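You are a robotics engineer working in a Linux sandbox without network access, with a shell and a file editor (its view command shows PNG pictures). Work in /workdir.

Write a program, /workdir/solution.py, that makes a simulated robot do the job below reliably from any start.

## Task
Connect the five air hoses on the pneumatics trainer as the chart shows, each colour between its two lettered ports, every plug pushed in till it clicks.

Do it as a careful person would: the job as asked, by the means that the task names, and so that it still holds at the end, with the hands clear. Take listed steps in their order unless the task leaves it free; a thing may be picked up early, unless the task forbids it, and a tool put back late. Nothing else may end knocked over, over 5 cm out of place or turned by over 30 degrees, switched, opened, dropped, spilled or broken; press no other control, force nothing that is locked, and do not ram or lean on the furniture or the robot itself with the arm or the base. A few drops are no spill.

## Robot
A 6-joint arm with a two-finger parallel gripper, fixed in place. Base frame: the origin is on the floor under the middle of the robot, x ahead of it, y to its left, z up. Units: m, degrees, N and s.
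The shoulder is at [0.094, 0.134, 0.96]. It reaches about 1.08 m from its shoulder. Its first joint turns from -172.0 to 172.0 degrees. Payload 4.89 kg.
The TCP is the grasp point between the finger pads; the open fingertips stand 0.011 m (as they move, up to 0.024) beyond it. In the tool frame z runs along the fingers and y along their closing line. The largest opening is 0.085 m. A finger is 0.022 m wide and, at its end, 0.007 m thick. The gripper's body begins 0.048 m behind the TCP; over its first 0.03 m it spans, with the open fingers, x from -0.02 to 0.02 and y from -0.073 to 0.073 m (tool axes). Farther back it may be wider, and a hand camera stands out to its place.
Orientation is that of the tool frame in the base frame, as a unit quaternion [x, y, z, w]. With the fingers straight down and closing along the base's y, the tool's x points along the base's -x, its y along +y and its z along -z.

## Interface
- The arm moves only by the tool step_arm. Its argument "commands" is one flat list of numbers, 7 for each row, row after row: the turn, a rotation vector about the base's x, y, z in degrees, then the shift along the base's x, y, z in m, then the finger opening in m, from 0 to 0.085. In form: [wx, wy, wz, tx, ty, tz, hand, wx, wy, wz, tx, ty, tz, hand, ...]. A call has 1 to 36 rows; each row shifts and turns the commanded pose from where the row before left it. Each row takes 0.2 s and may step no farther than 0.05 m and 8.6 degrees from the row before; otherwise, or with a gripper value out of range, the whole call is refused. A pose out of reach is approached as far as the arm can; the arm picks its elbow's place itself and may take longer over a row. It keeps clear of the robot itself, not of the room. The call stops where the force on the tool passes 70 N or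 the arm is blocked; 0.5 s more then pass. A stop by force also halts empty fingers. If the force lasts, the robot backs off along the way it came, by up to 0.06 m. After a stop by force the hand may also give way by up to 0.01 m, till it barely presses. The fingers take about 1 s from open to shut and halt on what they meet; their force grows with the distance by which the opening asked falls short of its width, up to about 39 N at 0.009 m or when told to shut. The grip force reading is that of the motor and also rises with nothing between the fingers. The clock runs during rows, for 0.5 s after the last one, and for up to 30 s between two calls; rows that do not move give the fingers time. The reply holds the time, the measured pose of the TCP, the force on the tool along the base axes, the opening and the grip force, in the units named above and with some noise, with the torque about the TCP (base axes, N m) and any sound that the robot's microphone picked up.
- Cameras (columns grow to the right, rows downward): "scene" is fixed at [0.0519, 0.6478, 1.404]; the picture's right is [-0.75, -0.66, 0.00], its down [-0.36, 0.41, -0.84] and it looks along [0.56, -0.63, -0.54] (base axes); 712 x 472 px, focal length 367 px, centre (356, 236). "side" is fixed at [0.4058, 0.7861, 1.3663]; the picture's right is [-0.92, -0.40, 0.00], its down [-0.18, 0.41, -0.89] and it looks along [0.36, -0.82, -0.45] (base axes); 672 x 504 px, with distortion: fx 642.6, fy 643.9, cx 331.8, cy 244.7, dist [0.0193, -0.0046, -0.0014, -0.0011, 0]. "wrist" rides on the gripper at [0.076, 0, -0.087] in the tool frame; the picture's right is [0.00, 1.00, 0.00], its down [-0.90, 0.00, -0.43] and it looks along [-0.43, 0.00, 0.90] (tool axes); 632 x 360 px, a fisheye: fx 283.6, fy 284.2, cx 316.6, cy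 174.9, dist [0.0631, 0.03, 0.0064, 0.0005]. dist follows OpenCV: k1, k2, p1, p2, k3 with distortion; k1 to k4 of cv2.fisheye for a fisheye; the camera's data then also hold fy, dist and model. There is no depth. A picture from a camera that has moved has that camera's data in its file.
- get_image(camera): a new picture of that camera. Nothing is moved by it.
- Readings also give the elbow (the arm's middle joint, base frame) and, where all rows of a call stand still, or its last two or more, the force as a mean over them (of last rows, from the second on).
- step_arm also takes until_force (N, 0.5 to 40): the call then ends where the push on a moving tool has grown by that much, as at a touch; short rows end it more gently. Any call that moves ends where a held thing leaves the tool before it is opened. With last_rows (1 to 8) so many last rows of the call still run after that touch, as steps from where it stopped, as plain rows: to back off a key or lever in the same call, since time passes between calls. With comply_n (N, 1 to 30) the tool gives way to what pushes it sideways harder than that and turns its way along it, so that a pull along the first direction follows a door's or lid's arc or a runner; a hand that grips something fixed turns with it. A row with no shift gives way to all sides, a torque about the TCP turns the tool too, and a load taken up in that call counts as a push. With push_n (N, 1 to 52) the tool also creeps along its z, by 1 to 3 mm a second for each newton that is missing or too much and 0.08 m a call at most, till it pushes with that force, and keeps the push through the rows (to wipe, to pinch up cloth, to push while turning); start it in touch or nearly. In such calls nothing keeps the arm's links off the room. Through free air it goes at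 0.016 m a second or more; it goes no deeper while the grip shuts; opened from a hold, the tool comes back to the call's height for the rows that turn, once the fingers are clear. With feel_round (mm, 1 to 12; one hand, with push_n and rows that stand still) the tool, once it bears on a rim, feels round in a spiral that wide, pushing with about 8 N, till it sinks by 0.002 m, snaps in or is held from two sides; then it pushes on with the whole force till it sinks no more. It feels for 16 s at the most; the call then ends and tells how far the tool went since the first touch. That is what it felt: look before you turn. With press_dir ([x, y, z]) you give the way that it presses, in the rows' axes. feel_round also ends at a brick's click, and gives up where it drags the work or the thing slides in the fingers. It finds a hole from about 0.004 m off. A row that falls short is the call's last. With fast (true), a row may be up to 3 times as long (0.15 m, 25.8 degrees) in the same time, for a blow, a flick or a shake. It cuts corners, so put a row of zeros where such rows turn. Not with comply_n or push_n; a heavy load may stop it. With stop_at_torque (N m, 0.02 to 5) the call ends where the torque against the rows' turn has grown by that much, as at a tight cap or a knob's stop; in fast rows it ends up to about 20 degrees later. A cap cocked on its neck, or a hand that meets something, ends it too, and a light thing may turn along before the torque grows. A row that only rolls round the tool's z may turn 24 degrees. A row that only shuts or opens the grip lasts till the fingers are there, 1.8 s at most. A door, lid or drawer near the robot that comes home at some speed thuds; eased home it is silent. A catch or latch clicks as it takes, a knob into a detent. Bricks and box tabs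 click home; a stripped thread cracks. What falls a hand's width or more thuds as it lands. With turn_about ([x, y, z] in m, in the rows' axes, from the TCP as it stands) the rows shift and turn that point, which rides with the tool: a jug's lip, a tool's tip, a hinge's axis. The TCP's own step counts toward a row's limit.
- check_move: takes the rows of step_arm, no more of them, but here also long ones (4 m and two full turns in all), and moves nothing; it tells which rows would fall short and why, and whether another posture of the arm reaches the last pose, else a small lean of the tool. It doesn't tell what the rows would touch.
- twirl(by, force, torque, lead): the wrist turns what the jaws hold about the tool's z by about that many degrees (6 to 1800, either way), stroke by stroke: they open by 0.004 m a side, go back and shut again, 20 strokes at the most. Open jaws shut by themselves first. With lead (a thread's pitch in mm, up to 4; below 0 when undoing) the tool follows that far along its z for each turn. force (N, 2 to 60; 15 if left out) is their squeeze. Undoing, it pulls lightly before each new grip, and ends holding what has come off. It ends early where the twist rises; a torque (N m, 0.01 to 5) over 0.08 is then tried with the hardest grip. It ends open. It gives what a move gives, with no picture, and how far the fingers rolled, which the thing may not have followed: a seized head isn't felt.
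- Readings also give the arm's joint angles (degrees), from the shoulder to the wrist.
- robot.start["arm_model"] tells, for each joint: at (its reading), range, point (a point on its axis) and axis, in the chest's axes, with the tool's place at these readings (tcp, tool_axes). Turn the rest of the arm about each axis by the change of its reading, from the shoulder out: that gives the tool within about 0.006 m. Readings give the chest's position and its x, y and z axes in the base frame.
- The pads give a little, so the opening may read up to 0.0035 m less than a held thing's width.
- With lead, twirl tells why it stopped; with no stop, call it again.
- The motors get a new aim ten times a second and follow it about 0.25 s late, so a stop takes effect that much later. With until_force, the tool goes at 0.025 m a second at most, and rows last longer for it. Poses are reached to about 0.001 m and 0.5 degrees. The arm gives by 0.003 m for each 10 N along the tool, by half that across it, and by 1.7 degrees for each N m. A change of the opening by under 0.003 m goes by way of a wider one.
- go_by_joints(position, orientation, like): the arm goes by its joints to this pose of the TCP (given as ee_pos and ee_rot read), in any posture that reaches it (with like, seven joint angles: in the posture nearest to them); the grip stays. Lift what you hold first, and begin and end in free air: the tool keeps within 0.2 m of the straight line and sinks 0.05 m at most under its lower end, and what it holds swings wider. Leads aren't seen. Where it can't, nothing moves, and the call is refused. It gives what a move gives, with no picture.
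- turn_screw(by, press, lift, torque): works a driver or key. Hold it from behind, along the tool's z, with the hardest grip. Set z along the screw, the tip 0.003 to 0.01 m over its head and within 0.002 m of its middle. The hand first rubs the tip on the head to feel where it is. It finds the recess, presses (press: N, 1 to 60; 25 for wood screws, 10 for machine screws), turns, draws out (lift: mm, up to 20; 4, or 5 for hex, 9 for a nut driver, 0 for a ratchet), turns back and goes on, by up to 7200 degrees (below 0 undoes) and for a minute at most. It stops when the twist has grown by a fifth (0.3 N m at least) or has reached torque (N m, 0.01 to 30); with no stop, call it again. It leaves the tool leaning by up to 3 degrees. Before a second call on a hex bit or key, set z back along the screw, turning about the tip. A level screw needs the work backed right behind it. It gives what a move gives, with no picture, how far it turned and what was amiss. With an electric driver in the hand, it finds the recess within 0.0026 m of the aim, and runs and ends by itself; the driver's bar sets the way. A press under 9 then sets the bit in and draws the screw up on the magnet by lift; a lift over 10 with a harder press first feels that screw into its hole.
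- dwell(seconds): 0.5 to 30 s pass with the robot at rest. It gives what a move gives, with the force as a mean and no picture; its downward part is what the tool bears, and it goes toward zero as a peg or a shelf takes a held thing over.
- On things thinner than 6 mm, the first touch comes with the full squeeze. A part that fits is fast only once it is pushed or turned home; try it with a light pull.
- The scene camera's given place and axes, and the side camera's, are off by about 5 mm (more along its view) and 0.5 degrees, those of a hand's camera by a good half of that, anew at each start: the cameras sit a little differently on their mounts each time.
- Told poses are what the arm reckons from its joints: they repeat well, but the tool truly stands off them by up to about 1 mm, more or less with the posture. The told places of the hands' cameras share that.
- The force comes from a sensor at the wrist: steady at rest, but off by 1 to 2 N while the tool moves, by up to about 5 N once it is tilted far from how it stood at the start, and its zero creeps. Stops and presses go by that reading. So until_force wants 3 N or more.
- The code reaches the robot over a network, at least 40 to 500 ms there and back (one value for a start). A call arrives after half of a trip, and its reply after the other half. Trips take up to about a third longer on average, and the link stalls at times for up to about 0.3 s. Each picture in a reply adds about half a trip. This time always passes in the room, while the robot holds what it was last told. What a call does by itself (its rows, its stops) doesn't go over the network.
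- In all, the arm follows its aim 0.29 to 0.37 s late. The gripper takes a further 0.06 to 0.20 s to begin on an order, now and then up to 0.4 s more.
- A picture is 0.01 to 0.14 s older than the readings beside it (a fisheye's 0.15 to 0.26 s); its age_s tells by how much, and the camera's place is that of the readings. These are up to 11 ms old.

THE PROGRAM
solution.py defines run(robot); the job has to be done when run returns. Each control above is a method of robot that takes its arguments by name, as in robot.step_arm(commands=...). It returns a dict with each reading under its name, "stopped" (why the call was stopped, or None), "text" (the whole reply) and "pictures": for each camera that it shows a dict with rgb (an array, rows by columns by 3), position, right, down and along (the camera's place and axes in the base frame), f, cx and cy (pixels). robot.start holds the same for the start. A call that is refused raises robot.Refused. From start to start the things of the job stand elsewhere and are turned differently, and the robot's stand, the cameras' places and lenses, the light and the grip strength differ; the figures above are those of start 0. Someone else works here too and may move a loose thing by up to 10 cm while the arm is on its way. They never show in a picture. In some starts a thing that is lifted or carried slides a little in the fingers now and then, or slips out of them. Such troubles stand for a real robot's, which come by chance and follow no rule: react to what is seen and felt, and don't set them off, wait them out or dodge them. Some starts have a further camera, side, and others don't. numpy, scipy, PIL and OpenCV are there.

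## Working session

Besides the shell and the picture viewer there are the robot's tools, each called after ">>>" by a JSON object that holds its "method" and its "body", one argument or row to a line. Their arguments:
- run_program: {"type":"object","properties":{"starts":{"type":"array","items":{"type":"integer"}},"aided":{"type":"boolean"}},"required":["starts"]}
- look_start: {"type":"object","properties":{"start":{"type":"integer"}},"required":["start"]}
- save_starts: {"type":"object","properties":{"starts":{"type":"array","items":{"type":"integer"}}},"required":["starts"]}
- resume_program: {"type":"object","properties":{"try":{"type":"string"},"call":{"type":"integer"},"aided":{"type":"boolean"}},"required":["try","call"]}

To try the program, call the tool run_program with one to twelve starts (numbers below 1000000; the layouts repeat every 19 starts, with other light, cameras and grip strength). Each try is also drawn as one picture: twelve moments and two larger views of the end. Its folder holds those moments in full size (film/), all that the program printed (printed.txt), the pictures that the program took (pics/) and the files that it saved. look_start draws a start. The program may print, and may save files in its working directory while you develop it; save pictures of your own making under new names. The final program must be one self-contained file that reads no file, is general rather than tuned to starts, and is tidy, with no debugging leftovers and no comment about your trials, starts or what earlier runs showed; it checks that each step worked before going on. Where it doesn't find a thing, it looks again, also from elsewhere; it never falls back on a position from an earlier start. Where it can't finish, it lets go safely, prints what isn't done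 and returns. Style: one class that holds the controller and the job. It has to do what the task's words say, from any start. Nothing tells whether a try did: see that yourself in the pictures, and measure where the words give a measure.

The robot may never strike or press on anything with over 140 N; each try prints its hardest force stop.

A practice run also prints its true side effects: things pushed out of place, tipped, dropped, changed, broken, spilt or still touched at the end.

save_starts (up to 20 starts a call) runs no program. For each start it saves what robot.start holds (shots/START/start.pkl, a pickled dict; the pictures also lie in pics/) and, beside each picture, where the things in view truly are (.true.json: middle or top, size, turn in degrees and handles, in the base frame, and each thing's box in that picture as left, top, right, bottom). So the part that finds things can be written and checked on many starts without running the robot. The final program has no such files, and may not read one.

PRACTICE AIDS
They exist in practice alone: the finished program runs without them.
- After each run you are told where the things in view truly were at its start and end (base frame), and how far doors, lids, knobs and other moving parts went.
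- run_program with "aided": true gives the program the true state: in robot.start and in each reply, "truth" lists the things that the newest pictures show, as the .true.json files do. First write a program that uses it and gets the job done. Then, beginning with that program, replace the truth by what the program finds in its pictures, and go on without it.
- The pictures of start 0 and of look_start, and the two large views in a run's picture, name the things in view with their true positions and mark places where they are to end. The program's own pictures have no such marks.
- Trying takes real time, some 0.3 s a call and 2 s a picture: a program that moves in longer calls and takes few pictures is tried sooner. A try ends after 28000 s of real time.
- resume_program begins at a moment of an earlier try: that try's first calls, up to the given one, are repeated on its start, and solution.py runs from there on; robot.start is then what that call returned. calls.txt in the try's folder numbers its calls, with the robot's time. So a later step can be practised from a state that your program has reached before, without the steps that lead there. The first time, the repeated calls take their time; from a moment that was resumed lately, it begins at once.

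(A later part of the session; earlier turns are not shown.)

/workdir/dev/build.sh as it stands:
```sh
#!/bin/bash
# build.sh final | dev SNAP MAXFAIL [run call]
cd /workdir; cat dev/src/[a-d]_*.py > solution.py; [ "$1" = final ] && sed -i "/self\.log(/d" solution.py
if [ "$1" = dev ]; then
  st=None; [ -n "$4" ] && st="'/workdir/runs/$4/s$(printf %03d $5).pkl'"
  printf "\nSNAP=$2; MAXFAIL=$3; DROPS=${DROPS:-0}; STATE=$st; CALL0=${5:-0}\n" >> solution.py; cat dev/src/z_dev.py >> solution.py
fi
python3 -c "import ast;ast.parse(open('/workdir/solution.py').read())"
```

```bash
cd /workdir && sed -n 401,720p dev/src/d_job.py
```

```text
        places.sort(key=lambda place: length(place - self.pose[0]))
        for place in [None] + places:
            if place is not None:
                self.scan(place, Y, height=0.3)
            for _ in range(3):
                self.whereabouts[colour].sort(key=self.awkwardness)
                if self.whereabouts[colour] and (plugs := self.examine(self.whereabouts[colour].pop(0))):
                    return plugs
        raise RuntimeError("its plugs were not found")

    def examine(self, expected):
        """The plugs of its colour near an expected one, measured from close by."""
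        def near():
            return [plug for plug in self.sighted
                    if plug.colour == expected.colour and length(plug.centre - expected.centre) < 0.11]

        self.scan(expected.centre, np.cross(expected.axis + 0.01 * X, Z))
        baseline = self.views[1].origin - self.views[0].origin
        if not near() or any(length(np.cross(baseline, plug.axis)) < 0.11 or plug.score < 0.95 for plug in near()):
            self.scan_further(expected.centre)
        least = max([0.72] + [plug.score - 0.2 for plug in near()])
        return [self.settled(plug) for plug in near() if plug.score > least][:len(self.open_ports(expected.colour))]

    def ground(self, point):
        """The height of the table or the board under a point."""
        x, y, _ = self.from_trainer(point)
        return self.table + BOARD[2] * (abs(x) < BOARD[0] and abs(y) < BOARD[1])

    def settled(self, plug):
        """The plug, put exactly level on the ground if it looks to lie so."""
        resting = self.ground(plug.centre) + PLUG_REST
        plug.level = abs(plug.centre[2] - resting) < 0.0025 and abs(plug.axis[2]) < 0.07
        if plug.level:
            plug.centre[2], plug.axis = resting, unit(plug.axis * (1, 1, 0))
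        plug.centre[2] = max(plug.centre[2], resting + 0.7 * BODY_END * abs(plug.axis[2]))
        return plug

    # ---- planning

    def open_ports(self, colour):
        return [port for port in self.circuit[colour] if port not in self.filled]

    def anchor(self, colour):
        """The port that one end of this hose is already in, if any."""
        return next((port for port in self.circuit[colour] if port in self.filled), None)

    def upright_pose(self, grip, centre, yaw):
        """The tool pose that holds the plug tip down with its middle at centre."""
        axes = hand_axes(self.trainer[3] + yaw, np.degrees(np.arctan2(grip.axis[0], grip.axis[2])))
        return centre - axes @ grip.centre, axes

    def insertion_yaw(self, grip, port):
        """The hand's heading for this port that fits and keeps it farthest from seated hoses, or None."""
        def crowding(yaw):
            spine = PORTS[port] - np.outer(np.linspace(0.03, 0.16, 8), heading(yaw)[:2])
            cost = 0.5 * (yaw / 60) ** 2
            for other, colour in self.filled.items():
                weight, scale = (3, 0.09) if colour == grip.rod.colour else (1, 0.06)
                cost += weight * np.exp(-(length(spine - PORTS[other]).min() / scale) ** 2)
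            return cost

        for yaw in sorted(range(-60, 61, 15), key=crowding):
            pose = self.upright_pose(grip, self.mouth(port) + BODY_END * Z, yaw)
            if all(self.clearance(raised(pose, up), 0.026) > 0.002 for up in (0, 0.03, 0.1)):
                return yaw
        return None

    def grip_options(self, rod, slants, facing=1, rolls=(0,), setbacks=(GRIP_SETBACK,), litter=None):
        """The ways to grip a plug or a piece of hose that hit nothing, the best first."""
        others = [plug_box(plug) for plug in self.sighted if litter is not None and plug is not rod and plug.score > 0.8]
        openings = (0.02, 0.015, 0.01) if rod.lead else (0.03, 0.025, 0.021)
        options = []
        for (rank, slant), roll, setback, opening in itertools.product(enumerate(slants), rolls, setbacks, openings):
            position, axes = grip_pose(rod.centre, rod.axis, slant, facing, roll, setback)
            lowest = position[2] + FINGERTIP * axes[2, 2] - FINGER_HALF_WIDTH * abs(axes[2, 0])
            style = slant, facing, roll, setback, BITE - np.clip(self.ground(rod.centre) - lowest, 0, 0.003)
            pose = grip_pose(rod.centre, rod.axis, *style)
            away = unit(pose[1] @ (np.sin(np.radians(slant)), 0, -np.cos(np.radians(slant))) + Z * abs(rod.axis[2]))
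            if any(self.clearance((pose[0] + back * away, pose[1]), opening, others) < 0 for back in (0, 0.015, 0.035)):
                continue
            pinch = 0.0
            if litter is not None:
                jaws = np.array(list(itertools.product(
                    np.linspace(-0.011, 0.011, 7), np.linspace(-1, 1, 15) * (opening / 2 + 0.007), (0.012, 0.018, FINGERTIP))))
                jaws = pose[0] + jaws @ pose[1].T
                low = jaws[jaws[:, 2] < self.table + 0.009]
                pinch = np.clip(1 - self.on_map(litter, low) / 0.003, 0, 1).mean() if len(low) else 0.0
            misses = sum(1 + (other.style[:4] == style[:4]) for other in self.missed
                         if length(other.rod.centre - rod.centre) < 0.007 and abs(other.style[0] - slant) <= 15)
            options.append(SimpleNamespace(
                rod=rod, style=style, opening=opening, away=away, pinch=pinch, misses=misses,
                centre=(rod.centre - pose[0]) @ pose[1], axis=rod.axis @ pose[1],
                cost=(rank + abs(roll) / 5 + 150 * (openings[0] - opening) + 60 * pinch + 4 * misses
                      - 5 * rod.score + 200 * abs(setback - setbacks[0]) + (8 + 60 * rod.lead) * bool(rod.lead))))
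            if litter is None:
                break
        return sorted(options, key=lambda option: option.cost)

    def first_port(self, colour):
        """The port to fill first: one from which the free end reaches the table, at the back if may be."""
        return max(self.circuit[colour], key=lambda port: abs(PORTS[port][1]) + 0.5 * PORTS[port][0])

    def lane(self, port, angle=0):
        """Where the free plug is to lie while its mate goes into a port, and the line that it may stray along."""
        axis = heading(self.trainer[3] + np.sign(PORTS[port][1]) * (90 - angle))
        centre = self.mouth(port) + (PLUG_REST - PORT_HEIGHT) * Z + TETHER * axis
        return centre, axis, centre + np.outer(np.linspace(-0.06, 0.04, 8), axis)

    def plan_tail(self, colour, port):
        """The best place for the free plug while the other goes into this port, and the hoses in its way."""
        rooms = {name: self.litter_distances([name]) for name in HUES if name != colour}
        choices = []
        for angle in range(-30, 31, 5):
            centre, axis, line = self.lane(port, angle)
            gaps = {name: self.on_map(room, line) for name, room in rooms.items()}
            in_the_way = [name for name in gaps if gaps[name].min() < 0.035 and not self.anchor(name)]
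            free = np.minimum(np.min(list(gaps.values()), axis=0), 0.045).mean()
            awkward = sum(not self.grip_options(make_rod(colour, centre - short * axis, axis), (45,))
                          for short in (0, 0.025))
            x = self.from_trainer(centre)[0]
            cost = abs(angle) / 40 + 10 * abs(x) + 10 * (x < -0.07) - 30 * free + 2 * awkward + len(in_the_way)
            choices.append((cost, make_rod(colour, centre, axis), in_the_way))
        return min(choices, key=lambda choice: choice[0])[1:]

    def plan_rest(self, grip):
        """A free place, not tried before, for a plug whose mate is in a port."""
        colour = grip.rod.colour
        room = self.litter_distances([name for name in HUES if name != colour])
        choices = []
        for x, y, side in itertools.product(np.arange(-0.075, 0.08, 0.015), np.arange(0.23, 0.42, 0.02), (-1, 1)):
            centre = self.on_trainer(x, side * y, PLUG_REST)
            pull = (centre - self.mouth(self.anchor(colour))) * (1, 1, 0)
            if not 0.15 < length(pull) < TETHER + 0.04:
                continue
            repeats = sum(length(centre - earlier) < 0.035 for earlier in self.rests[colour])
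            for bend in range(-45, 46, 15):
                axis = heading(bearing(pull) + bend)
                free = self.on_map(room, centre + np.outer((-0.035, -0.015, 0, 0.02), axis)).min()
                cost = ((bend / 30) ** 2 + 60 * max(0.29 - y, 0) + 30 * abs(length(pull) - TETHER) + 10 * abs(x)
                        + 1.5 * repeats - 120 * min(free, 0.035))
                choices.append((cost, make_rod(colour, centre, axis)))
        return self.handy_rest(choices, grip)

    def plan_parking(self, grip):
        """A place for a plug with free table behind it for its whole hose; its score is the gap to other hoses."""
        colour = grip.rod.colour
        others = [name for name in HUES if name != colour]
        places = np.array([self.on_trainer(x, side * y, PLUG_REST) for x, y, side in itertools.product(
            np.arange(-0.08, 0.13, 0.02), np.arange(0.29, 0.8, 0.025), (-1, 1))])
        ways = np.array([heading(self.trainer[3] + angle) for angle in range(0, 360, 10)])
        centres, axes = np.repeat(places, len(ways), axis=0), np.tile(ways, (len(places), 1))
        stations = np.linspace(-SPAN - 0.02, 0.02, 18)
        lines = centres[:, None] + stations[:, None] * axes[:, None]
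        x, y, _ = np.moveaxis(self.from_trainer(lines), -1, 0)
        allowed = np.all((x > -0.085 - 0.12 * stations) & (x < 0.25) & (np.abs(y) > 0.26) & (np.abs(y) < 0.85), axis=1)
        things = self.distances(self.litter["other"] & (self.litter_distances([colour]) > 0.018))
        ends = lines[:, np.abs(stations + SPAN / 2) > SPAN / 2 - 0.04]
        room = self.on_map(self.litter_distances(others), lines).min(axis=1)
        repeats = sum(length(centres - earlier) < 0.06 for earlier in self.rests[colour])
        cost = (length(centres - grip.rod.centre) / 2 + np.abs(y).max(axis=1) + repeats
                + 30 * np.maximum(-0.04 - x.min(axis=1), 0) - 100 * np.minimum(room, 0.055)
                - 100 * np.minimum(self.on_map(self.bulk, lines).min(axis=1), 0.06)
                - 20 * np.minimum(box_distance(self.chart[0], lines + 0.1 * Z).min(axis=1), 0.13)
                - 100 * np.minimum(self.on_map(things, ends).min(axis=1), 0.03))
        for name in others:
            if not self.anchor(name):
                lane = self.lane(self.first_port(name))[2]
                cost -= 40 * np.minimum(length(lines[:, :, None] - lane).min(axis=(1, 2)), 0.06)
        return self.handy_rest([(cost[k], make_rod(colour, centres[k], axes[k], room[k]))
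                                for k in np.flatnonzero(allowed) if self.reaches(lines[k, 1] + HANG * Z)], grip)

    def handy_rest(self, choices, grip):
        """The best of these (cost, place) for the held plug, counting how well the hose can be gripped again.

        If the hose has turned the plug since it was last laid, it is expected to do so again.
        """
        colour, spring = grip.rod.colour, 0
        last = self.laid.get(colour)
        if last and not grip.rod.lead and length(last.centre - grip.rod.centre) < 0.1:
            spring = np.clip(wrap(bearing(grip.rod.axis) - bearing(last.axis)), -35, 35)
        best, least = None, np.inf
        for cost, rest in sorted(choices, key=lambda choice: choice[0]):
            if cost >= least:
                break
            if not self.grip_options(rest, (min(grip.style[0], 45),), grip.style[1]):
                continue
            if not self.anchor(colour):
                cost += 0.4 * self.awkwardness(make_rod(colour, rest.centre - SPAN * rest.axis, -rest.axis))
            for penalty, angles, slant in ((0, (-20, 20), 40), (1.2, (-8, 8), 30), (6, (), 0)):
                turned = (make_rod(colour, rest.centre, turn(Z, spring + angle) @ rest.axis) for angle in angles)
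                if cost + penalty < least and all(self.grip_options(other, (slant,)) for other in turned):
                    best, least = rest, cost + penalty
        if best is None:
            raise RuntimeError("no free place to lay it")
        return best

    # ---- handling a plug

    def held_plug(self):
        return self.pose[0] + self.pose[1] @ self.held.centre, self.pose[1] @ self.held.axis

    def pick(self, grip):
        """Grip a plug or its hose, after a last look that it still lies there, and lift it a little."""
        rod = grip.rod
        centre, axis = rod.centre, rod.axis
        pose = grip_pose(centre, axis, *grip.style)
        self.opening = grip.opening
        self.missed.append(grip)
        self.unmapped.add(self.side_of(centre))
        self.travel((pose[0] + 0.03 * grip.away, pose[1]))
        if not rod.lead:
            view = self.look()
            centre, axis = fit_plug([view], rod.colour, centre, axis, slack=0.002, swing=0.03)
            if plug_score([view], rod.colour, centre[None], axis[None])[0] < min(0.7, rod.score - 0.25):
                raise RuntimeError("the plug is no longer where it was seen")
            sight = centre - view.origin
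            centre = centre + sight * ((rod.centre - centre) @ grip.away) / (sight @ grip.away)
            axis = unit(axis * (1, 1, 0)) if rod.level else axis
            pose = grip_pose(centre, axis, *grip.style)
        touched = self.creep(pose[0] + 0.004 * grip.away - self.pose[0], 4, stride=0.003)
        touched = touched or self.creep(pose[0] - 0.005 * rod.level * grip.away - self.pose[0], 3.5, stride=0.0007)
        short = (self.pose[0] - pose[0]) @ grip.away
        if short > 0.002:
            raise RuntimeError("the fingers met something beside the plug")
        if touched:
            centre = centre + (short + 0.001) * rod.level * Z
            self.move((pose[0] + (short + 0.0013) * grip.away, pose[1]), rest=0)
        self.set_fingers(0.0)
        grip.width = self.reply["width"]
        if not (0.0008 < grip.width < 0.0075 if rod.lead else 0.0095 < grip.width < 0.0165):
            raise RuntimeError("the fingers did not close on it alone")
        grip.centre = (centre - self.pose[0]) @ self.pose[1] * (1, 0, 1)
        grip.axis = unit(axis @ self.pose[1] * (1, 0, 1))
        grip.may_snag, grip.slid = self.ground(centre) > self.table, 0.0
        self.held = self.missed.pop()
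        self.move((self.pose[0] + 0.03 * grip.away, self.pose[1]), rest=0)

    def check_grip(self, views):
        """Make sure that the plug sits in the fingers as it did, but for a small slide along its axis."""
        grip = self.held
        readings = [plug_marks(view, grip.rod.colour, *plug) for view, plug in views]
        self.log("marks", [marks is not None and (marks - MARKS).round(4) * 1000 for marks in readings])
        if all(marks is None for marks in readings):
            raise RuntimeError("the plug does not show between the fingers")
        slides = [np.median(marks - MARKS) for marks in readings
                  if marks is not None and np.ptp(marks - MARKS) < 0.003]
        slide = min(slides, key=abs, default=0.0)
        if abs(slide) > 0.002:
            grip.centre = grip.centre + slide * grip.axis
            grip.slid += slide
        if not -0.003 < grip.slid < 0.006:
            raise RuntimeError("the plug has slid in the fingers")

    def draw_out(self):
        """Draw a hose that runs under something out level, so that it slides round any leg there.

        Returns the point over which the hose can be lifted.
        """
        start, axes = self.pose
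        hose = self.litter[self.held.rod.colour] & (length(self.cells - start[:2]) < 0.22) & (self.bulk > -0.008)
        covered = hose & (self.bulk < 0.02)
        if not covered.any() or self.held.rod.colour in self.laid:
            return start
        hook = np.append(self.cells[covered].mean(axis=0), self.table + 0.08)
        outward = bearing(start - hook)
        spread = 20 * np.sign(wrap(outward - bearing(self.cells[hose].mean(axis=0) - hook[:2])))
        for angle in sorted(range(-60, 61, 10), key=lambda angle: abs(angle - spread)):
            way = heading(outward + angle)
            end = hook + (SPAN + 0.08) * way, axes
            if self.clearance(end, self.opening) > 0.01 and self.route_is_free([self.pose, end], mind_hoses=True):
                self.log("draw", hook, outward, spread, angle)
                self.move(end, stride=0.01)
                return hook + 0.14 * way
        raise RuntimeError("there is no room to draw the hose out")

    def stand_tail(self, landing):
        """Lift the whole hose and lower it until its free plug touches the table at landing."""
        grip = self.held
        start = self.draw_out()
        self.litter[grip.rod.colour][:] = False
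        self.unmapped.add(self.side_of(landing))
        hang = HANG + 0.045 * (hand_axes(0, 25) @ grip.axis)[2] - grip.rod.lead
        top = self.table + hang + 0.06
        landing = np.append(landing[:2], top)
        stops = [np.append(start[:2], top), landing - 0.05 * heading(0.7 * bearing(landing))]
        sides = self.from_trainer(np.array(stops))[:, 1]
        if sides[0] * sides[1] < 0 or abs(sides[0]) < 0.22:
            height = hang + (CRUISE - 0.04 if self.filled else 0.12)
            stops[1:1] = [self.on_trainer(-0.05, side, height) for side in np.clip(sides, -0.33, 0.33)]
        stops = [self.within_reach(stop) for stop in stops]
        lifts = [self.within_reach(0.7 * self.pose[0] + 0.3 * start + 0.08 * Z)]
        lifts += [(self.pose[0] + up * Z - back * X, self.pose[1]) for up in (0.08, 0.2) for back in (0, 0.08, 0.16)]
        lift = next((lift for lift in lifts if self.route_is_free([self.pose, lift, stops[0]])), lifts[0])
        self.move(lift, *stops, stride=0.025, rest=6)
        grip.may_snag = False
        hanging = self.hanging_plug(hang)
        shift = (landing - hanging) * (1, 1, 0)
        touchdown = self.pose[0] + shift + (self.table + PLUG_END - 0.005 - hanging[2]) * Z
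        self.move(self.within_reach(self.pose[0] + shift), self.within_reach(touchdown), stride=0.015, rest=0)

    def lay_tail(self, tail, port):
        """Set the free plug down beside the trainer and pay the hose out toward the port."""
        self.log("tail", port, self.from_trainer(tail.centre))
        self.stand_tail(tail.centre + 0.035 * tail.axis)
        self.laid[tail.colour], self.whereabouts[tail.colour] = tail, [tail]
        end = self.over_port(port, HOVER, *APPROACHES[0][:2])
        parts = np.linspace(0, 1, 9)[1:]
        drop = self.pose[0][2] - end[0][2]
        sagging = [raised(pose, drop * (part - np.interp(part, (0, 0.125, 0.6, 1), (0, 0.15, 0.88, 1))))
                   for pose, part in zip(blend(self.pose, end, parts), parts)]
        self.move(*map(self.lifted_clear, sagging[:-1]), end, stride=0.015, rest=0)

    def lifted_clear(self, pose):
        """The pose, raised as far as it takes to keep the hand off what is under it."""
        heights = np.arange(0, 0.12, 0.005)
        return raised(pose, next((up for up in heights if self.clearance(raised(pose, up), self.opening) > 0.008), 0))

    def drawn_in(self, position, axes):
        """The position, brought as much nearer to the arm's base as it takes to reach it."""
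        nearer = position - np.outer(np.arange(0, 0.2, 0.005), heading(bearing(position - self.arm.base)))
```

```bash
cd /workdir && sed -n 721,1000p dev/src/d_job.py; cat dev/src/z_dev.py
```

```text
        return next((point for point in nearer if arm_spheres(self.arm, point, axes) is not None), position)

    def reaches(self, position):
        return arm_spheres(self.arm, position, hand_axes(0.7 * bearing(position - self.arm.base), 40)) is not None

    def within_reach(self, position):
        """A carrying pose at this position, or as near to it as the arm reaches."""
        outward = unit((position - self.arm.base) * (1, 1, 0))
        for back, lean in itertools.product(np.arange(0, 0.3, 0.01), (25, 32, 40)):
            pose = position - back * outward, hand_axes(0.7 * bearing(outward), lean)
            if self.clearance(pose, self.opening) > 0.01 and arm_spheres(self.arm, pose[0] + 0.01 * outward, pose[1]) is not None:
                return pose
        raise RuntimeError("out of the arm's reach")

    def hanging_plug(self, hang):
        """Where the free plug hangs this far under the hand: as seen, or else as expected."""
        colour = self.held.rod.colour
        centre, axis = self.held_plug()
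        expected = centre - 0.04 * axis * (1, 1, 0) - hang * Z
        view = self.look()
        directions, sizes = blobs(view, colour)
        reach = (expected[2] - view.origin[2]) / np.minimum(directions[:, 2], -0.01)
        points = (view.origin + reach[:, None] * directions)[(reach * sizes > 0.0055) & (reach * sizes < 0.012)]
        points = points[length(points - expected) < 0.08]
        if len(points) == 0:
            return expected
        return points[plug_score([view], colour, points, -Z[None]).argmax()]

    def over_port(self, port, height, approach=0, distance=0.0):
        """The tool pose with the held plug's tip this high over a port, and this far short of it."""
        yaw = self.insertion_yaw(self.held, port)
        if yaw is None:
            raise RuntimeError(f"the hand does not fit at port {port}")
        short = distance * heading(self.trainer[3] + yaw + approach)
        return self.upright_pose(self.held, self.mouth(port) + (PLUG_END + height) * Z - short, yaw)

    def carry_tethered(self, pose):
        """Swing the held plug round the front of its seated mate to a pose.

        The hose stays drawn out and ahead of the fingers, so it cannot loop round the hand.
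        """
        grip = self.held
        root = self.mouth(self.anchor(grip.rod.colour)) + BODY_END * Z
        ends = [self.from_trainer(stop[0] + stop[1] @ grip.centre) - self.from_trainer(root) for stop in (self.pose, pose)]
        tether, room_in_front = TETHER - 0.8 * grip.rod.lead, self.from_trainer(root)[0] + 0.12
        parts = np.linspace(0, 1, 7)
        stops = []
        for part, (_, axes) in zip(parts, blend(self.pose, pose, 0.55 + 0.45 * parts)):
            way = heading(np.interp(part, (0, 1), [bearing(end) % 360 for end in ends]))
            radius = min(np.interp(part, (0, 1), [length(end[:2]) for end in ends]), 0.9 * tether,
                         room_in_front / max(-way[0], 0.01))
            height = max(np.sqrt(tether ** 2 - radius ** 2), grip.rod.lead + 0.04)
            stop = root + turn(Z, self.trainer[3]) @ way * radius + height * Z - axes @ grip.centre, axes
            stops.append(stop if self.clearance(stop, 0.0) > 0.005 else self.within_reach(stop[0]))
        self.move(*stops, pose, stride=0.02, rest=0)

    def insert(self, port):
        """Push the held plug into the port until it clicks, let go and draw back.

        The plug comes in low and level, so that it brushes slack hose aside
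        rather than pinning it to the port.
        """
        self.held.may_snag = False
        for approach, distance, beyond, search_width in APPROACHES:
            if self.clearance(self.over_port(port, SKIM, approach, distance), 0.0) < 0.002:
                distance = 0.0
            self.move(self.over_port(port, HOVER, approach, distance), stride=0.015)
            first_look = self.look(), self.held_plug()
            self.confirm_trainer(first_look[:1])
            stations = (0.015, -beyond, 0.0) if beyond else (0.015, 0.0)
            if not any(self.creep(self.over_port(port, SKIM, approach, min(distance, station))[0] - self.pose[0], 5, 0.004)
                       for station in stations):
                self.check_grip([first_look, (self.look(), self.held_plug())])
                self.move(self.over_port(port, SKIM), rest=0)
                if self.push_home(port, search_width):
                    break
            self.creep(0.03 * Z, 7, 0.004)
        else:
            self.in_doubt = True
            raise RuntimeError(f"the plug did not click into port {port}")
        self.filled[port] = self.held.rod.colour
        self.rise()

    def push_home(self, port, search_width):
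        """Press the plug down, feeling for the hole if need be; tells whether it is home and holds."""
        def depth():
            return self.mouth(port)[2] + PLUG_END - self.held_plug()[0][2]

        def load():
            return self.reply["wrist_force"] - unloaded

        def press(**search):
            self.send(np.zeros((10, 6)), push_n=PUSH, press_dir=[0, 0, -1], **search)

        unloaded, clicks = np.array(self.reply["wrist_force"]), self.clicks
        self.creep(-0.014 * Z, 9, stride=0.0007)
        self.log("touch", round(depth(), 4), load())
        if self.clicks == clicks and depth() < 0.0035:
            self.nudge(0.003 * Z)
            press(feel_round=search_width)
            if depth() > 0.005:
                self.nudge(load() * (0.5, 0.5, 0) / STIFFNESS)
        if depth() > 0.003:
            press()
        pushed = depth()
        self.log("pushed", self.from_trainer(self.held_plug()[0] - PLUG_END * Z) - self.from_trainer(self.mouth(port)), load(), self.clicks - clicks)
        for _ in range(6):
            if -load()[2] > TEST_PULL or depth() < pushed - 0.002:
                break
            self.nudge((TEST_PULL + 1.5 + load()[2]) / STIFFNESS * Z)
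        self.log("pull", load(), round(depth(), 4))
        if depth() < max(pushed - 0.002, 0.006 if self.clicks > clicks else 0.009):
            return False
        self.nudge(-TEST_PULL / STIFFNESS * Z)
        return True

    def let_go(self):
        self.held = None
        self.set_fingers(0.026)

    def withdraw(self):
        """Feel the open hand's way out of the hoses, trying other ways where one holds it back."""
        start, axes = self.pose
        back, across = -axes[:, 2], unit(axes[:, 1] * (1, 1, 0))
        unloaded = np.array(self.reply["wrist_force"])
        for side, up, out in ((0, 0, 0.07), (0.07, 0.04, 0.07), (-0.07, 0.04, 0.07), (0, 0.04, 0),
                              (0.12, 0.02, 0.03), (-0.12, 0.02, 0.03)):
            way = start + np.cumsum([0.03 * back, side * across + up * Z, out * back], axis=0)
            top = way[2] + max(self.table + CRUISE - way[2][2], 0) * (Z + 0.2 * back * (1, 1, 0))
            way = [self.drawn_in(point, axes) for point in [*(way if up else way[2:]), top]]
            if side and not self.route_is_free([(point, axes) for point in way]):
                continue
            trail = [(start + 0.03 * back, axes)]
            for point in way:
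                if self.creep(point - self.pose[0], 3.5, 0.005) or length(self.reply["wrist_force"] - unloaded) > 3:
                    break
                trail.append((point, axes))
            else:
                return
            self.log("caught", side, up, self.reply["wrist_force"] - unloaded)
            self.move(*trail[::-1], stride=0.01)
        self.in_doubt = True
        if self.creep((self.table + CRUISE + 0.1 - self.pose[0][2]) * Z, 14, 0.004):
            raise RuntimeError("a hose holds the hand")

    def rise(self):
        """Open the hand and lift it to where it is clear of the hoses."""
        if self.held or self.opening < 0.01:
            self.let_go()
        height = self.pose[0][2] - self.table
        if height < CRUISE - 0.01 and any(box_distance(box, self.pose[0]) < 0.19 for box in self.hose_space()):
            self.withdraw()
        elif height < 0.12:
            self.move(raised(self.pose, 0.035), stride=0.02, rest=0)

    def lay_down(self):
        """Lay the held plug on a free place, drawing its hose out behind it, and let go."""
        grip = self.held
        colour, lead = grip.rod.colour, grip.rod.lead
        slant, facing, _, setback, _ = grip.style
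        rest = self.plan_rest(grip) if self.anchor(colour) else self.plan_parking(grip)
        self.log("rest", self.from_trainer(rest.centre), rest.axis)
        self.rests[colour].append(rest.centre)
        pose = grip_pose(rest.centre + lead * (0.4 * Z - 0.7 * rest.axis), rest.axis, min(slant, 45), facing, 0, setback)
        run_up = self.lifted_clear((pose[0] + (0.7 * lead - 0.03) * rest.axis + (0.035 + 0.6 * lead) * Z, pose[1]))
        run_up = run_up if self.clearance(run_up, self.opening) > 0.005 else raised(pose, 0.035)
        if not self.anchor(colour):
            self.stand_tail(rest.centre - SPAN * rest.axis)
            self.travel(run_up, stride=0.02)
        else:
            beside = self.ground(self.pose[0]) == self.table and not grip.may_snag
            grip.may_snag = True
            if beside and self.route_is_free([self.pose, run_up], mind_hoses=True):
                self.move(run_up)
            else:
                self.carry_tethered(run_up)
        self.move(self.lifted_clear(raised(pose, 0.018)), stride=0.015, rest=0)
        self.creep(-0.017 * Z, 4, stride=0.002)
        self.laid[colour], self.whereabouts[colour] = rest, [rest]
        self.rise()

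    def set_down_here(self):
        """Lower what is held as far as there is room, and let go."""
        if self.held:
            drops = np.arange(0, 0.6, 0.005)
            drop = next((down for down in drops if self.clearance(raised(self.pose, -down), 0.026) < 0.012), 0)
            self.creep(-drop * Z, 4, stride=0.004)
            self.let_go()

    # ---- the job

    def advance(self, colour):
        """Put one plug of this hose into its port, or take a step that prepares for it."""
        port, tail = self.open_ports(colour)[0], None
        if not self.anchor(colour):
            port = self.first_port(colour)
            self.unmapped.add(self.side_of(self.mouth(port)))
            self.scan_sides()
            tail, in_the_way = self.plan_tail(colour, port)
            for other in in_the_way:
                if self.clearings[other] < 2:
                    self.clearings[other] += 1
                    self.log("aside", other)
                    return self.relay(self.locate(other), needs_room=True)
        plugs = self.locate(colour)
        self.confirm_trainer(self.views)
        litter = self.litter_distances([name for name in HUES if name != colour])
        grips = [grip for plug in plugs for grip in self.grip_options(plug, (45, 40, 35, 30), litter=litter)
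                 if not grip.misses and grip.pinch < 0.03 * (1 + len(self.rests[colour]))]
        for grip in sorted(grips, key=lambda grip: grip.cost):
            if self.insertion_yaw(grip, port) is not None:
                self.pick(grip)
                if tail:
                    self.lay_tail(tail, port)
                else:
                    self.carry_tethered(self.over_port(port, HOVER, *APPROACHES[0][:2]))
                return self.insert(port)
        return self.relay(plugs)

    def relay(self, plugs, needs_room=False):
        """Move one of these plugs to a better place, gripping it if need be by its hose."""
        litter = self.litter_distances([name for name in HUES if name != plugs[0].colour])
        grips = [grip for plug in plugs for grip in self.grip_options(
            plug, (0, 15, -15, 30, -30, 45, 60, 75), camera_side(plug), setbacks=(0.003, -0.008, 0.011), litter=litter)]
        if all(grip.misses or grip.pinch > 0.1 for grip in grips):
            if len(self.views) < 3:
                sighted = self.sighted
                self.scan_further(plugs[0].centre)
                self.sighted = sighted
            rods = plugs + [rod for plug in plugs for rod in trace_hose(self.views, plug)]
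            grips += [grip for rod in rods for grip in self.grip_options(
                rod, (0, 25, -25, 50, 75), camera_side(rod), rolls=(0, 20, -20), setbacks=(0.0,), litter=litter)]
        if not grips:
            self.shunned += plugs
            raise RuntimeError("its plugs cannot be gripped")
        grip = min(grips, key=lambda grip: grip.cost)
        if not needs_room or self.plan_parking(grip).score > 0.035:
            self.pick(grip)
            self.lay_down()

    def attempt(self, step, *arguments):
        """Run a step and tell whether it worked."""
        try:
            step(*arguments)
        except (RuntimeError, self.robot.Refused) as trouble:
            print(f"Setback: {trouble}")
            return False
        return True

    def recover(self):
        """After a failed step: put down what is held and get the hand clear."""
        if self.held and not self.attempt(self.lay_down):
            self.attempt(self.set_down_here)
        self.attempt(self.rise)

    def next_colour(self):
        """The hose to work on: the inner ones first, but one that keeps failing waits its turn."""
        waiting = [colour for colour in ORDER if self.open_ports(colour) and self.attempts[colour] < ATTEMPTS]
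        return min(waiting, key=lambda colour: 2 * self.attempts[colour] // ATTEMPTS, default=None)

    def connect_all(self):
        while colour := self.next_colour():
            self.attempts[colour] += 1
            if not self.attempt(self.advance, colour):
                self.recover()
            if self.in_doubt or not self.next_colour():
                self.attempt(self.inspect)

    def run(self):
        if any(self.attempt(self.survey) for _ in range(3)):
            self.connect_all()
        missing = [port for port in PORTS if port not in self.filled]
        print(f"Not done: no plug in {', '.join(missing)}" if missing else "All five hoses are connected.")


def run(robot):
    HoseJob(robot).run()


# ======================= DEV =======================
import pickle, time, sys, traceback
np.set_printoptions(precision=4, suppress=True, linewidth=200)
_LOG = open('log.txt', 'w')
_D = {'n': 0}
class _Proxy:
    def __init__(s, r): s.r = r; s.start = r.start; s.Refused = r.Refused; s.n = CALL0; s.truth = None
    def __getattr__(s, k):
        f = getattr(s.r, k)
        def g(**kw):
            o = f(**kw); s.n += 1
            if k == 'get_image':
                s.truth = o.get('truth'); P = dict(o['pictures'][kw['camera']]); P['truth'] = s.truth; P['p'], P['R'] = s.job.pose; P['mount'] = s.job.mount
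                P['held'] = s.job.held and (s.job.held.rod.colour, *s.job.held_plug())
                pickle.dump(P, open(f'c{s.n:03d}{kw["camera"][:2]}.pkl', 'wb'))
            else:
                ex = [l[:70] for l in o['text'].split('\n') if not l.startswith(('time_s', 'ee_', 'wrist_', 'width', 'gripper_f', 'joint', 'elbow', 'chest', 'mean f')) and 'changed by as much' not in l and l != 'heard: snap']
                if ex: s.job.log('   >', ex, o.get('wrist_force'))
            return o
        return g
class Dev(HoseJob):
    def log(s, *a): print(f'[{s.robot.n} {s.reply["time_s"]:.0f}s]', *a, file=_LOG, flush=True)
    def snap(s):
        if SNAP: s.robot.get_image(camera='side' if 'side' in s.cams else 'scene')
    def true(s, colour): return [(t['centre'], t['tilt']) for t in s.robot.truth or [] if t['name'] == colour + ' hose plug']
    def survey(s):
        if STATE: s.__dict__.update(pickle.load(open(STATE, 'rb'))); return
        s.cams = list(s.robot.start['pictures'])
        super().survey(); s.log('survey', s.trainer, s.mount, s.circuit)
    def advance(s, colour):
        import zlib
        pickle.dump({k: v for k, v in s.__dict__.items() if k not in ('robot', 'reply', 'pose', 'hands', 'fails', 'views')}, open(f's{s.robot.n:03d}.pkl', 'wb'))
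        s.log('=== advance', colour, ''.join(s.filled), f'real {time.time()-T0:.0f}')
        super().advance(colour)
    def attempt(s, step, *a):
        def logged(*a):
            try: step(*a)
            except (RuntimeError, s.robot.Refused) as e:
                s.log('!!! FAIL', step.__name__, e); s.snap(); s.fails += 1
                if s.fails > MAXFAIL: raise KeyError('too many failures')
                raise
        return super().attempt(logged, *a)
    def send(s, steps, **o):
        if DROPS and s.held and len(steps) > 8 and 'push_n' not in o and s.fails < 99 and _D['n'] < DROPS and _D['rng'].random() < 0.0035 * len(steps):
            k = int(_D['rng'].integers(1, len(steps))); HoseJob.send(s, steps[:k], **o); _D['n'] += 1
            s.log('FORCED DROP', s.held.rod.colour, s.from_trainer(s.pose[0]), sys._getframe(2).f_code.co_name)
            s.robot.step_arm(commands=[0, 0, 0, 0, 0, 0, 0.026] * 4); steps = np.zeros((3, 6)); o = {}
        return super().send(steps, **o)
    def locate(s, colour):
        P = super().locate(colour)
        for p in P: s.log('plug', p.centre, p.axis, round(p.score, 2), 'local', s.from_trainer(p.centre).round(3), min(s.true(colour), key=lambda t: length(t[0]-p.centre), default=''))
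        return P
    def pick(s, g):
        s.log('pick', g.rod.centre, np.round(g.style,4), 'lead', g.rod.lead, g.opening, 'pinch', round(g.pinch, 2)); super().pick(g)
        s.log('held', g.centre, g.width, s.reply['gripper_force'])
    def check_grip(s, v):
        c = s.held_plug()[0]; t = min(s.true(s.held.rod.colour), key=lambda t: length(t[0]-c), default=None)
        if t: s.log('true-held', (t[0]-c).round(4)*1000, t[1])
        if SNAP > 1: s.snap()
        return super().check_grip(v)
    def insert(s, port):
        super().insert(port); s.log('inserted', port); s.snap()
def run(robot):
    global T0; T0 = time.time(); _D['rng'] = np.random.default_rng(int(robot.start['pictures']['wrist']['rgb'].sum()))
    r = _Proxy(robot); j = Dev(r); r.job = j; j.fails = 0
    try: j.run()
    except Exception: j.log('FAIL', traceback.format_exc(limit=-4, chain=False))
    j.log('END', j.filled, j.attempts, f'real {time.time()-T0:.0f}'); print('filled', len(j.filled), 'fails', j.fails, f'real {time.time()-T0:.0f}')
```

```bash
cd /workdir && cat dev/ed.py && dev/build.sh final && awk 'length>120 {print FNR": "length": "$0}' solution.py; python3 -m pyflakes solution.py 2>&1 | head; python3 - <<'E'
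import ast,re
s=open('solution.py').read()
t=ast.parse(s)
names=set()
for n in ast.walk(t):
    if isinstance(n,(ast.FunctionDef,)): names.add(n.name)
    if isinstance(n,ast.Name) and isinstance(n.ctx,ast.Store): names.add(n.id)
    if isinstance(n,ast.Attribute) and isinstance(n.ctx,ast.Store): names.add(n.attr)
    if isinstance(n,ast.arg): names.add(n.arg)
print([n for n in names if len(re.findall(r'\b'+n+r'\b',s))<2])
for f in ast.walk(t):
    if isinstance(f,ast.FunctionDef):
        st={n.id for n in ast.walk(f) if isinstance(n,ast.Name) and isinstance(n.ctx,ast.Store)}|{a.arg for a in f.args.args}
        ld={n.id for n in ast.walk(f) if isinstance(n,ast.Name) and isinstance(n.ctx,ast.Load)}
        u=st-ld-{'_','self'}
        if u: print(f.name,u)
E
```

```text
import re
class F:
    def __init__(s,p): s.p='/workdir/dev/src/'+p; s.t=open(s.p).read()
    def sub(s,a,b):
        assert s.t.count(a)==1,(s.t.count(a),a); s.t=s.t.replace(a,b)
    def span(s,name):
        m=re.search(r'^( *)def %s\('%name,s.t,re.M); n=re.compile(r'^ {0,%d}(def |class |# ----)'%len(m[1]),re.M).search(s.t,m.end())
        return m.start(),n.start() if n else len(s.t),len(m[1])
    def fn(s,name,new):
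        a,b,ind=s.span(name); gap=len(s.t[a:b])-len(s.t[a:b].rstrip('\n')); s.t=s.t[:a]+(new.strip('\n')+'\n'*gap if new else '')+s.t[b:]
    def save(s): open(s.p,'w').write(s.t)
415: 123:         sightings = [(view, ring, seated_pixel(view, filled[name], centre) if name in filled else ring_pixel(view, centre))
594: 126:     return corner + way * FINGER_HALF_WIDTH * x - FINGERTIP * z, np.column_stack([x, np.cross(z, x), z]) * (facing, facing, 1)
916: 122:                                + [spots(views, colour, 0.0045, 0.017) - SEAT * Z for colour in set(self.filled.values())])
941: 126:             shown += list(sample(blue, project(view, near))[in_sight(view, near) & (length(near - view.origin) < 0.35)] > 0.5)
1072: 121:         others = [plug_box(plug) for plug in self.sighted if litter is not None and plug is not rod and plug.score > 0.8]
1086: 127:                     np.linspace(-0.011, 0.011, 7), np.linspace(-1, 1, 15) * (opening / 2 + 0.007), (0.012, 0.018, FINGERTIP))))
1330: 130:             if self.clearance(pose, self.opening) > 0.01 and arm_spheres(self.arm, pose[0] + 0.01 * outward, pose[1]) is not None:
1363: 123:         ends = [self.from_trainer(stop[0] + stop[1] @ grip.centre) - self.from_trainer(root) for stop in (self.pose, pose)]
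1390: 123:             if not any(self.creep(self.over_port(port, SKIM, approach, min(distance, station))[0] - self.pose[0], 5, 0.004)
1478: 121:         pose = grip_pose(rest.centre + lead * (0.4 * Z - 0.7 * rest.axis), rest.axis, min(slant, 45), facing, 0, setback)
python3.13: No module named pyflakes
['__init__']
```

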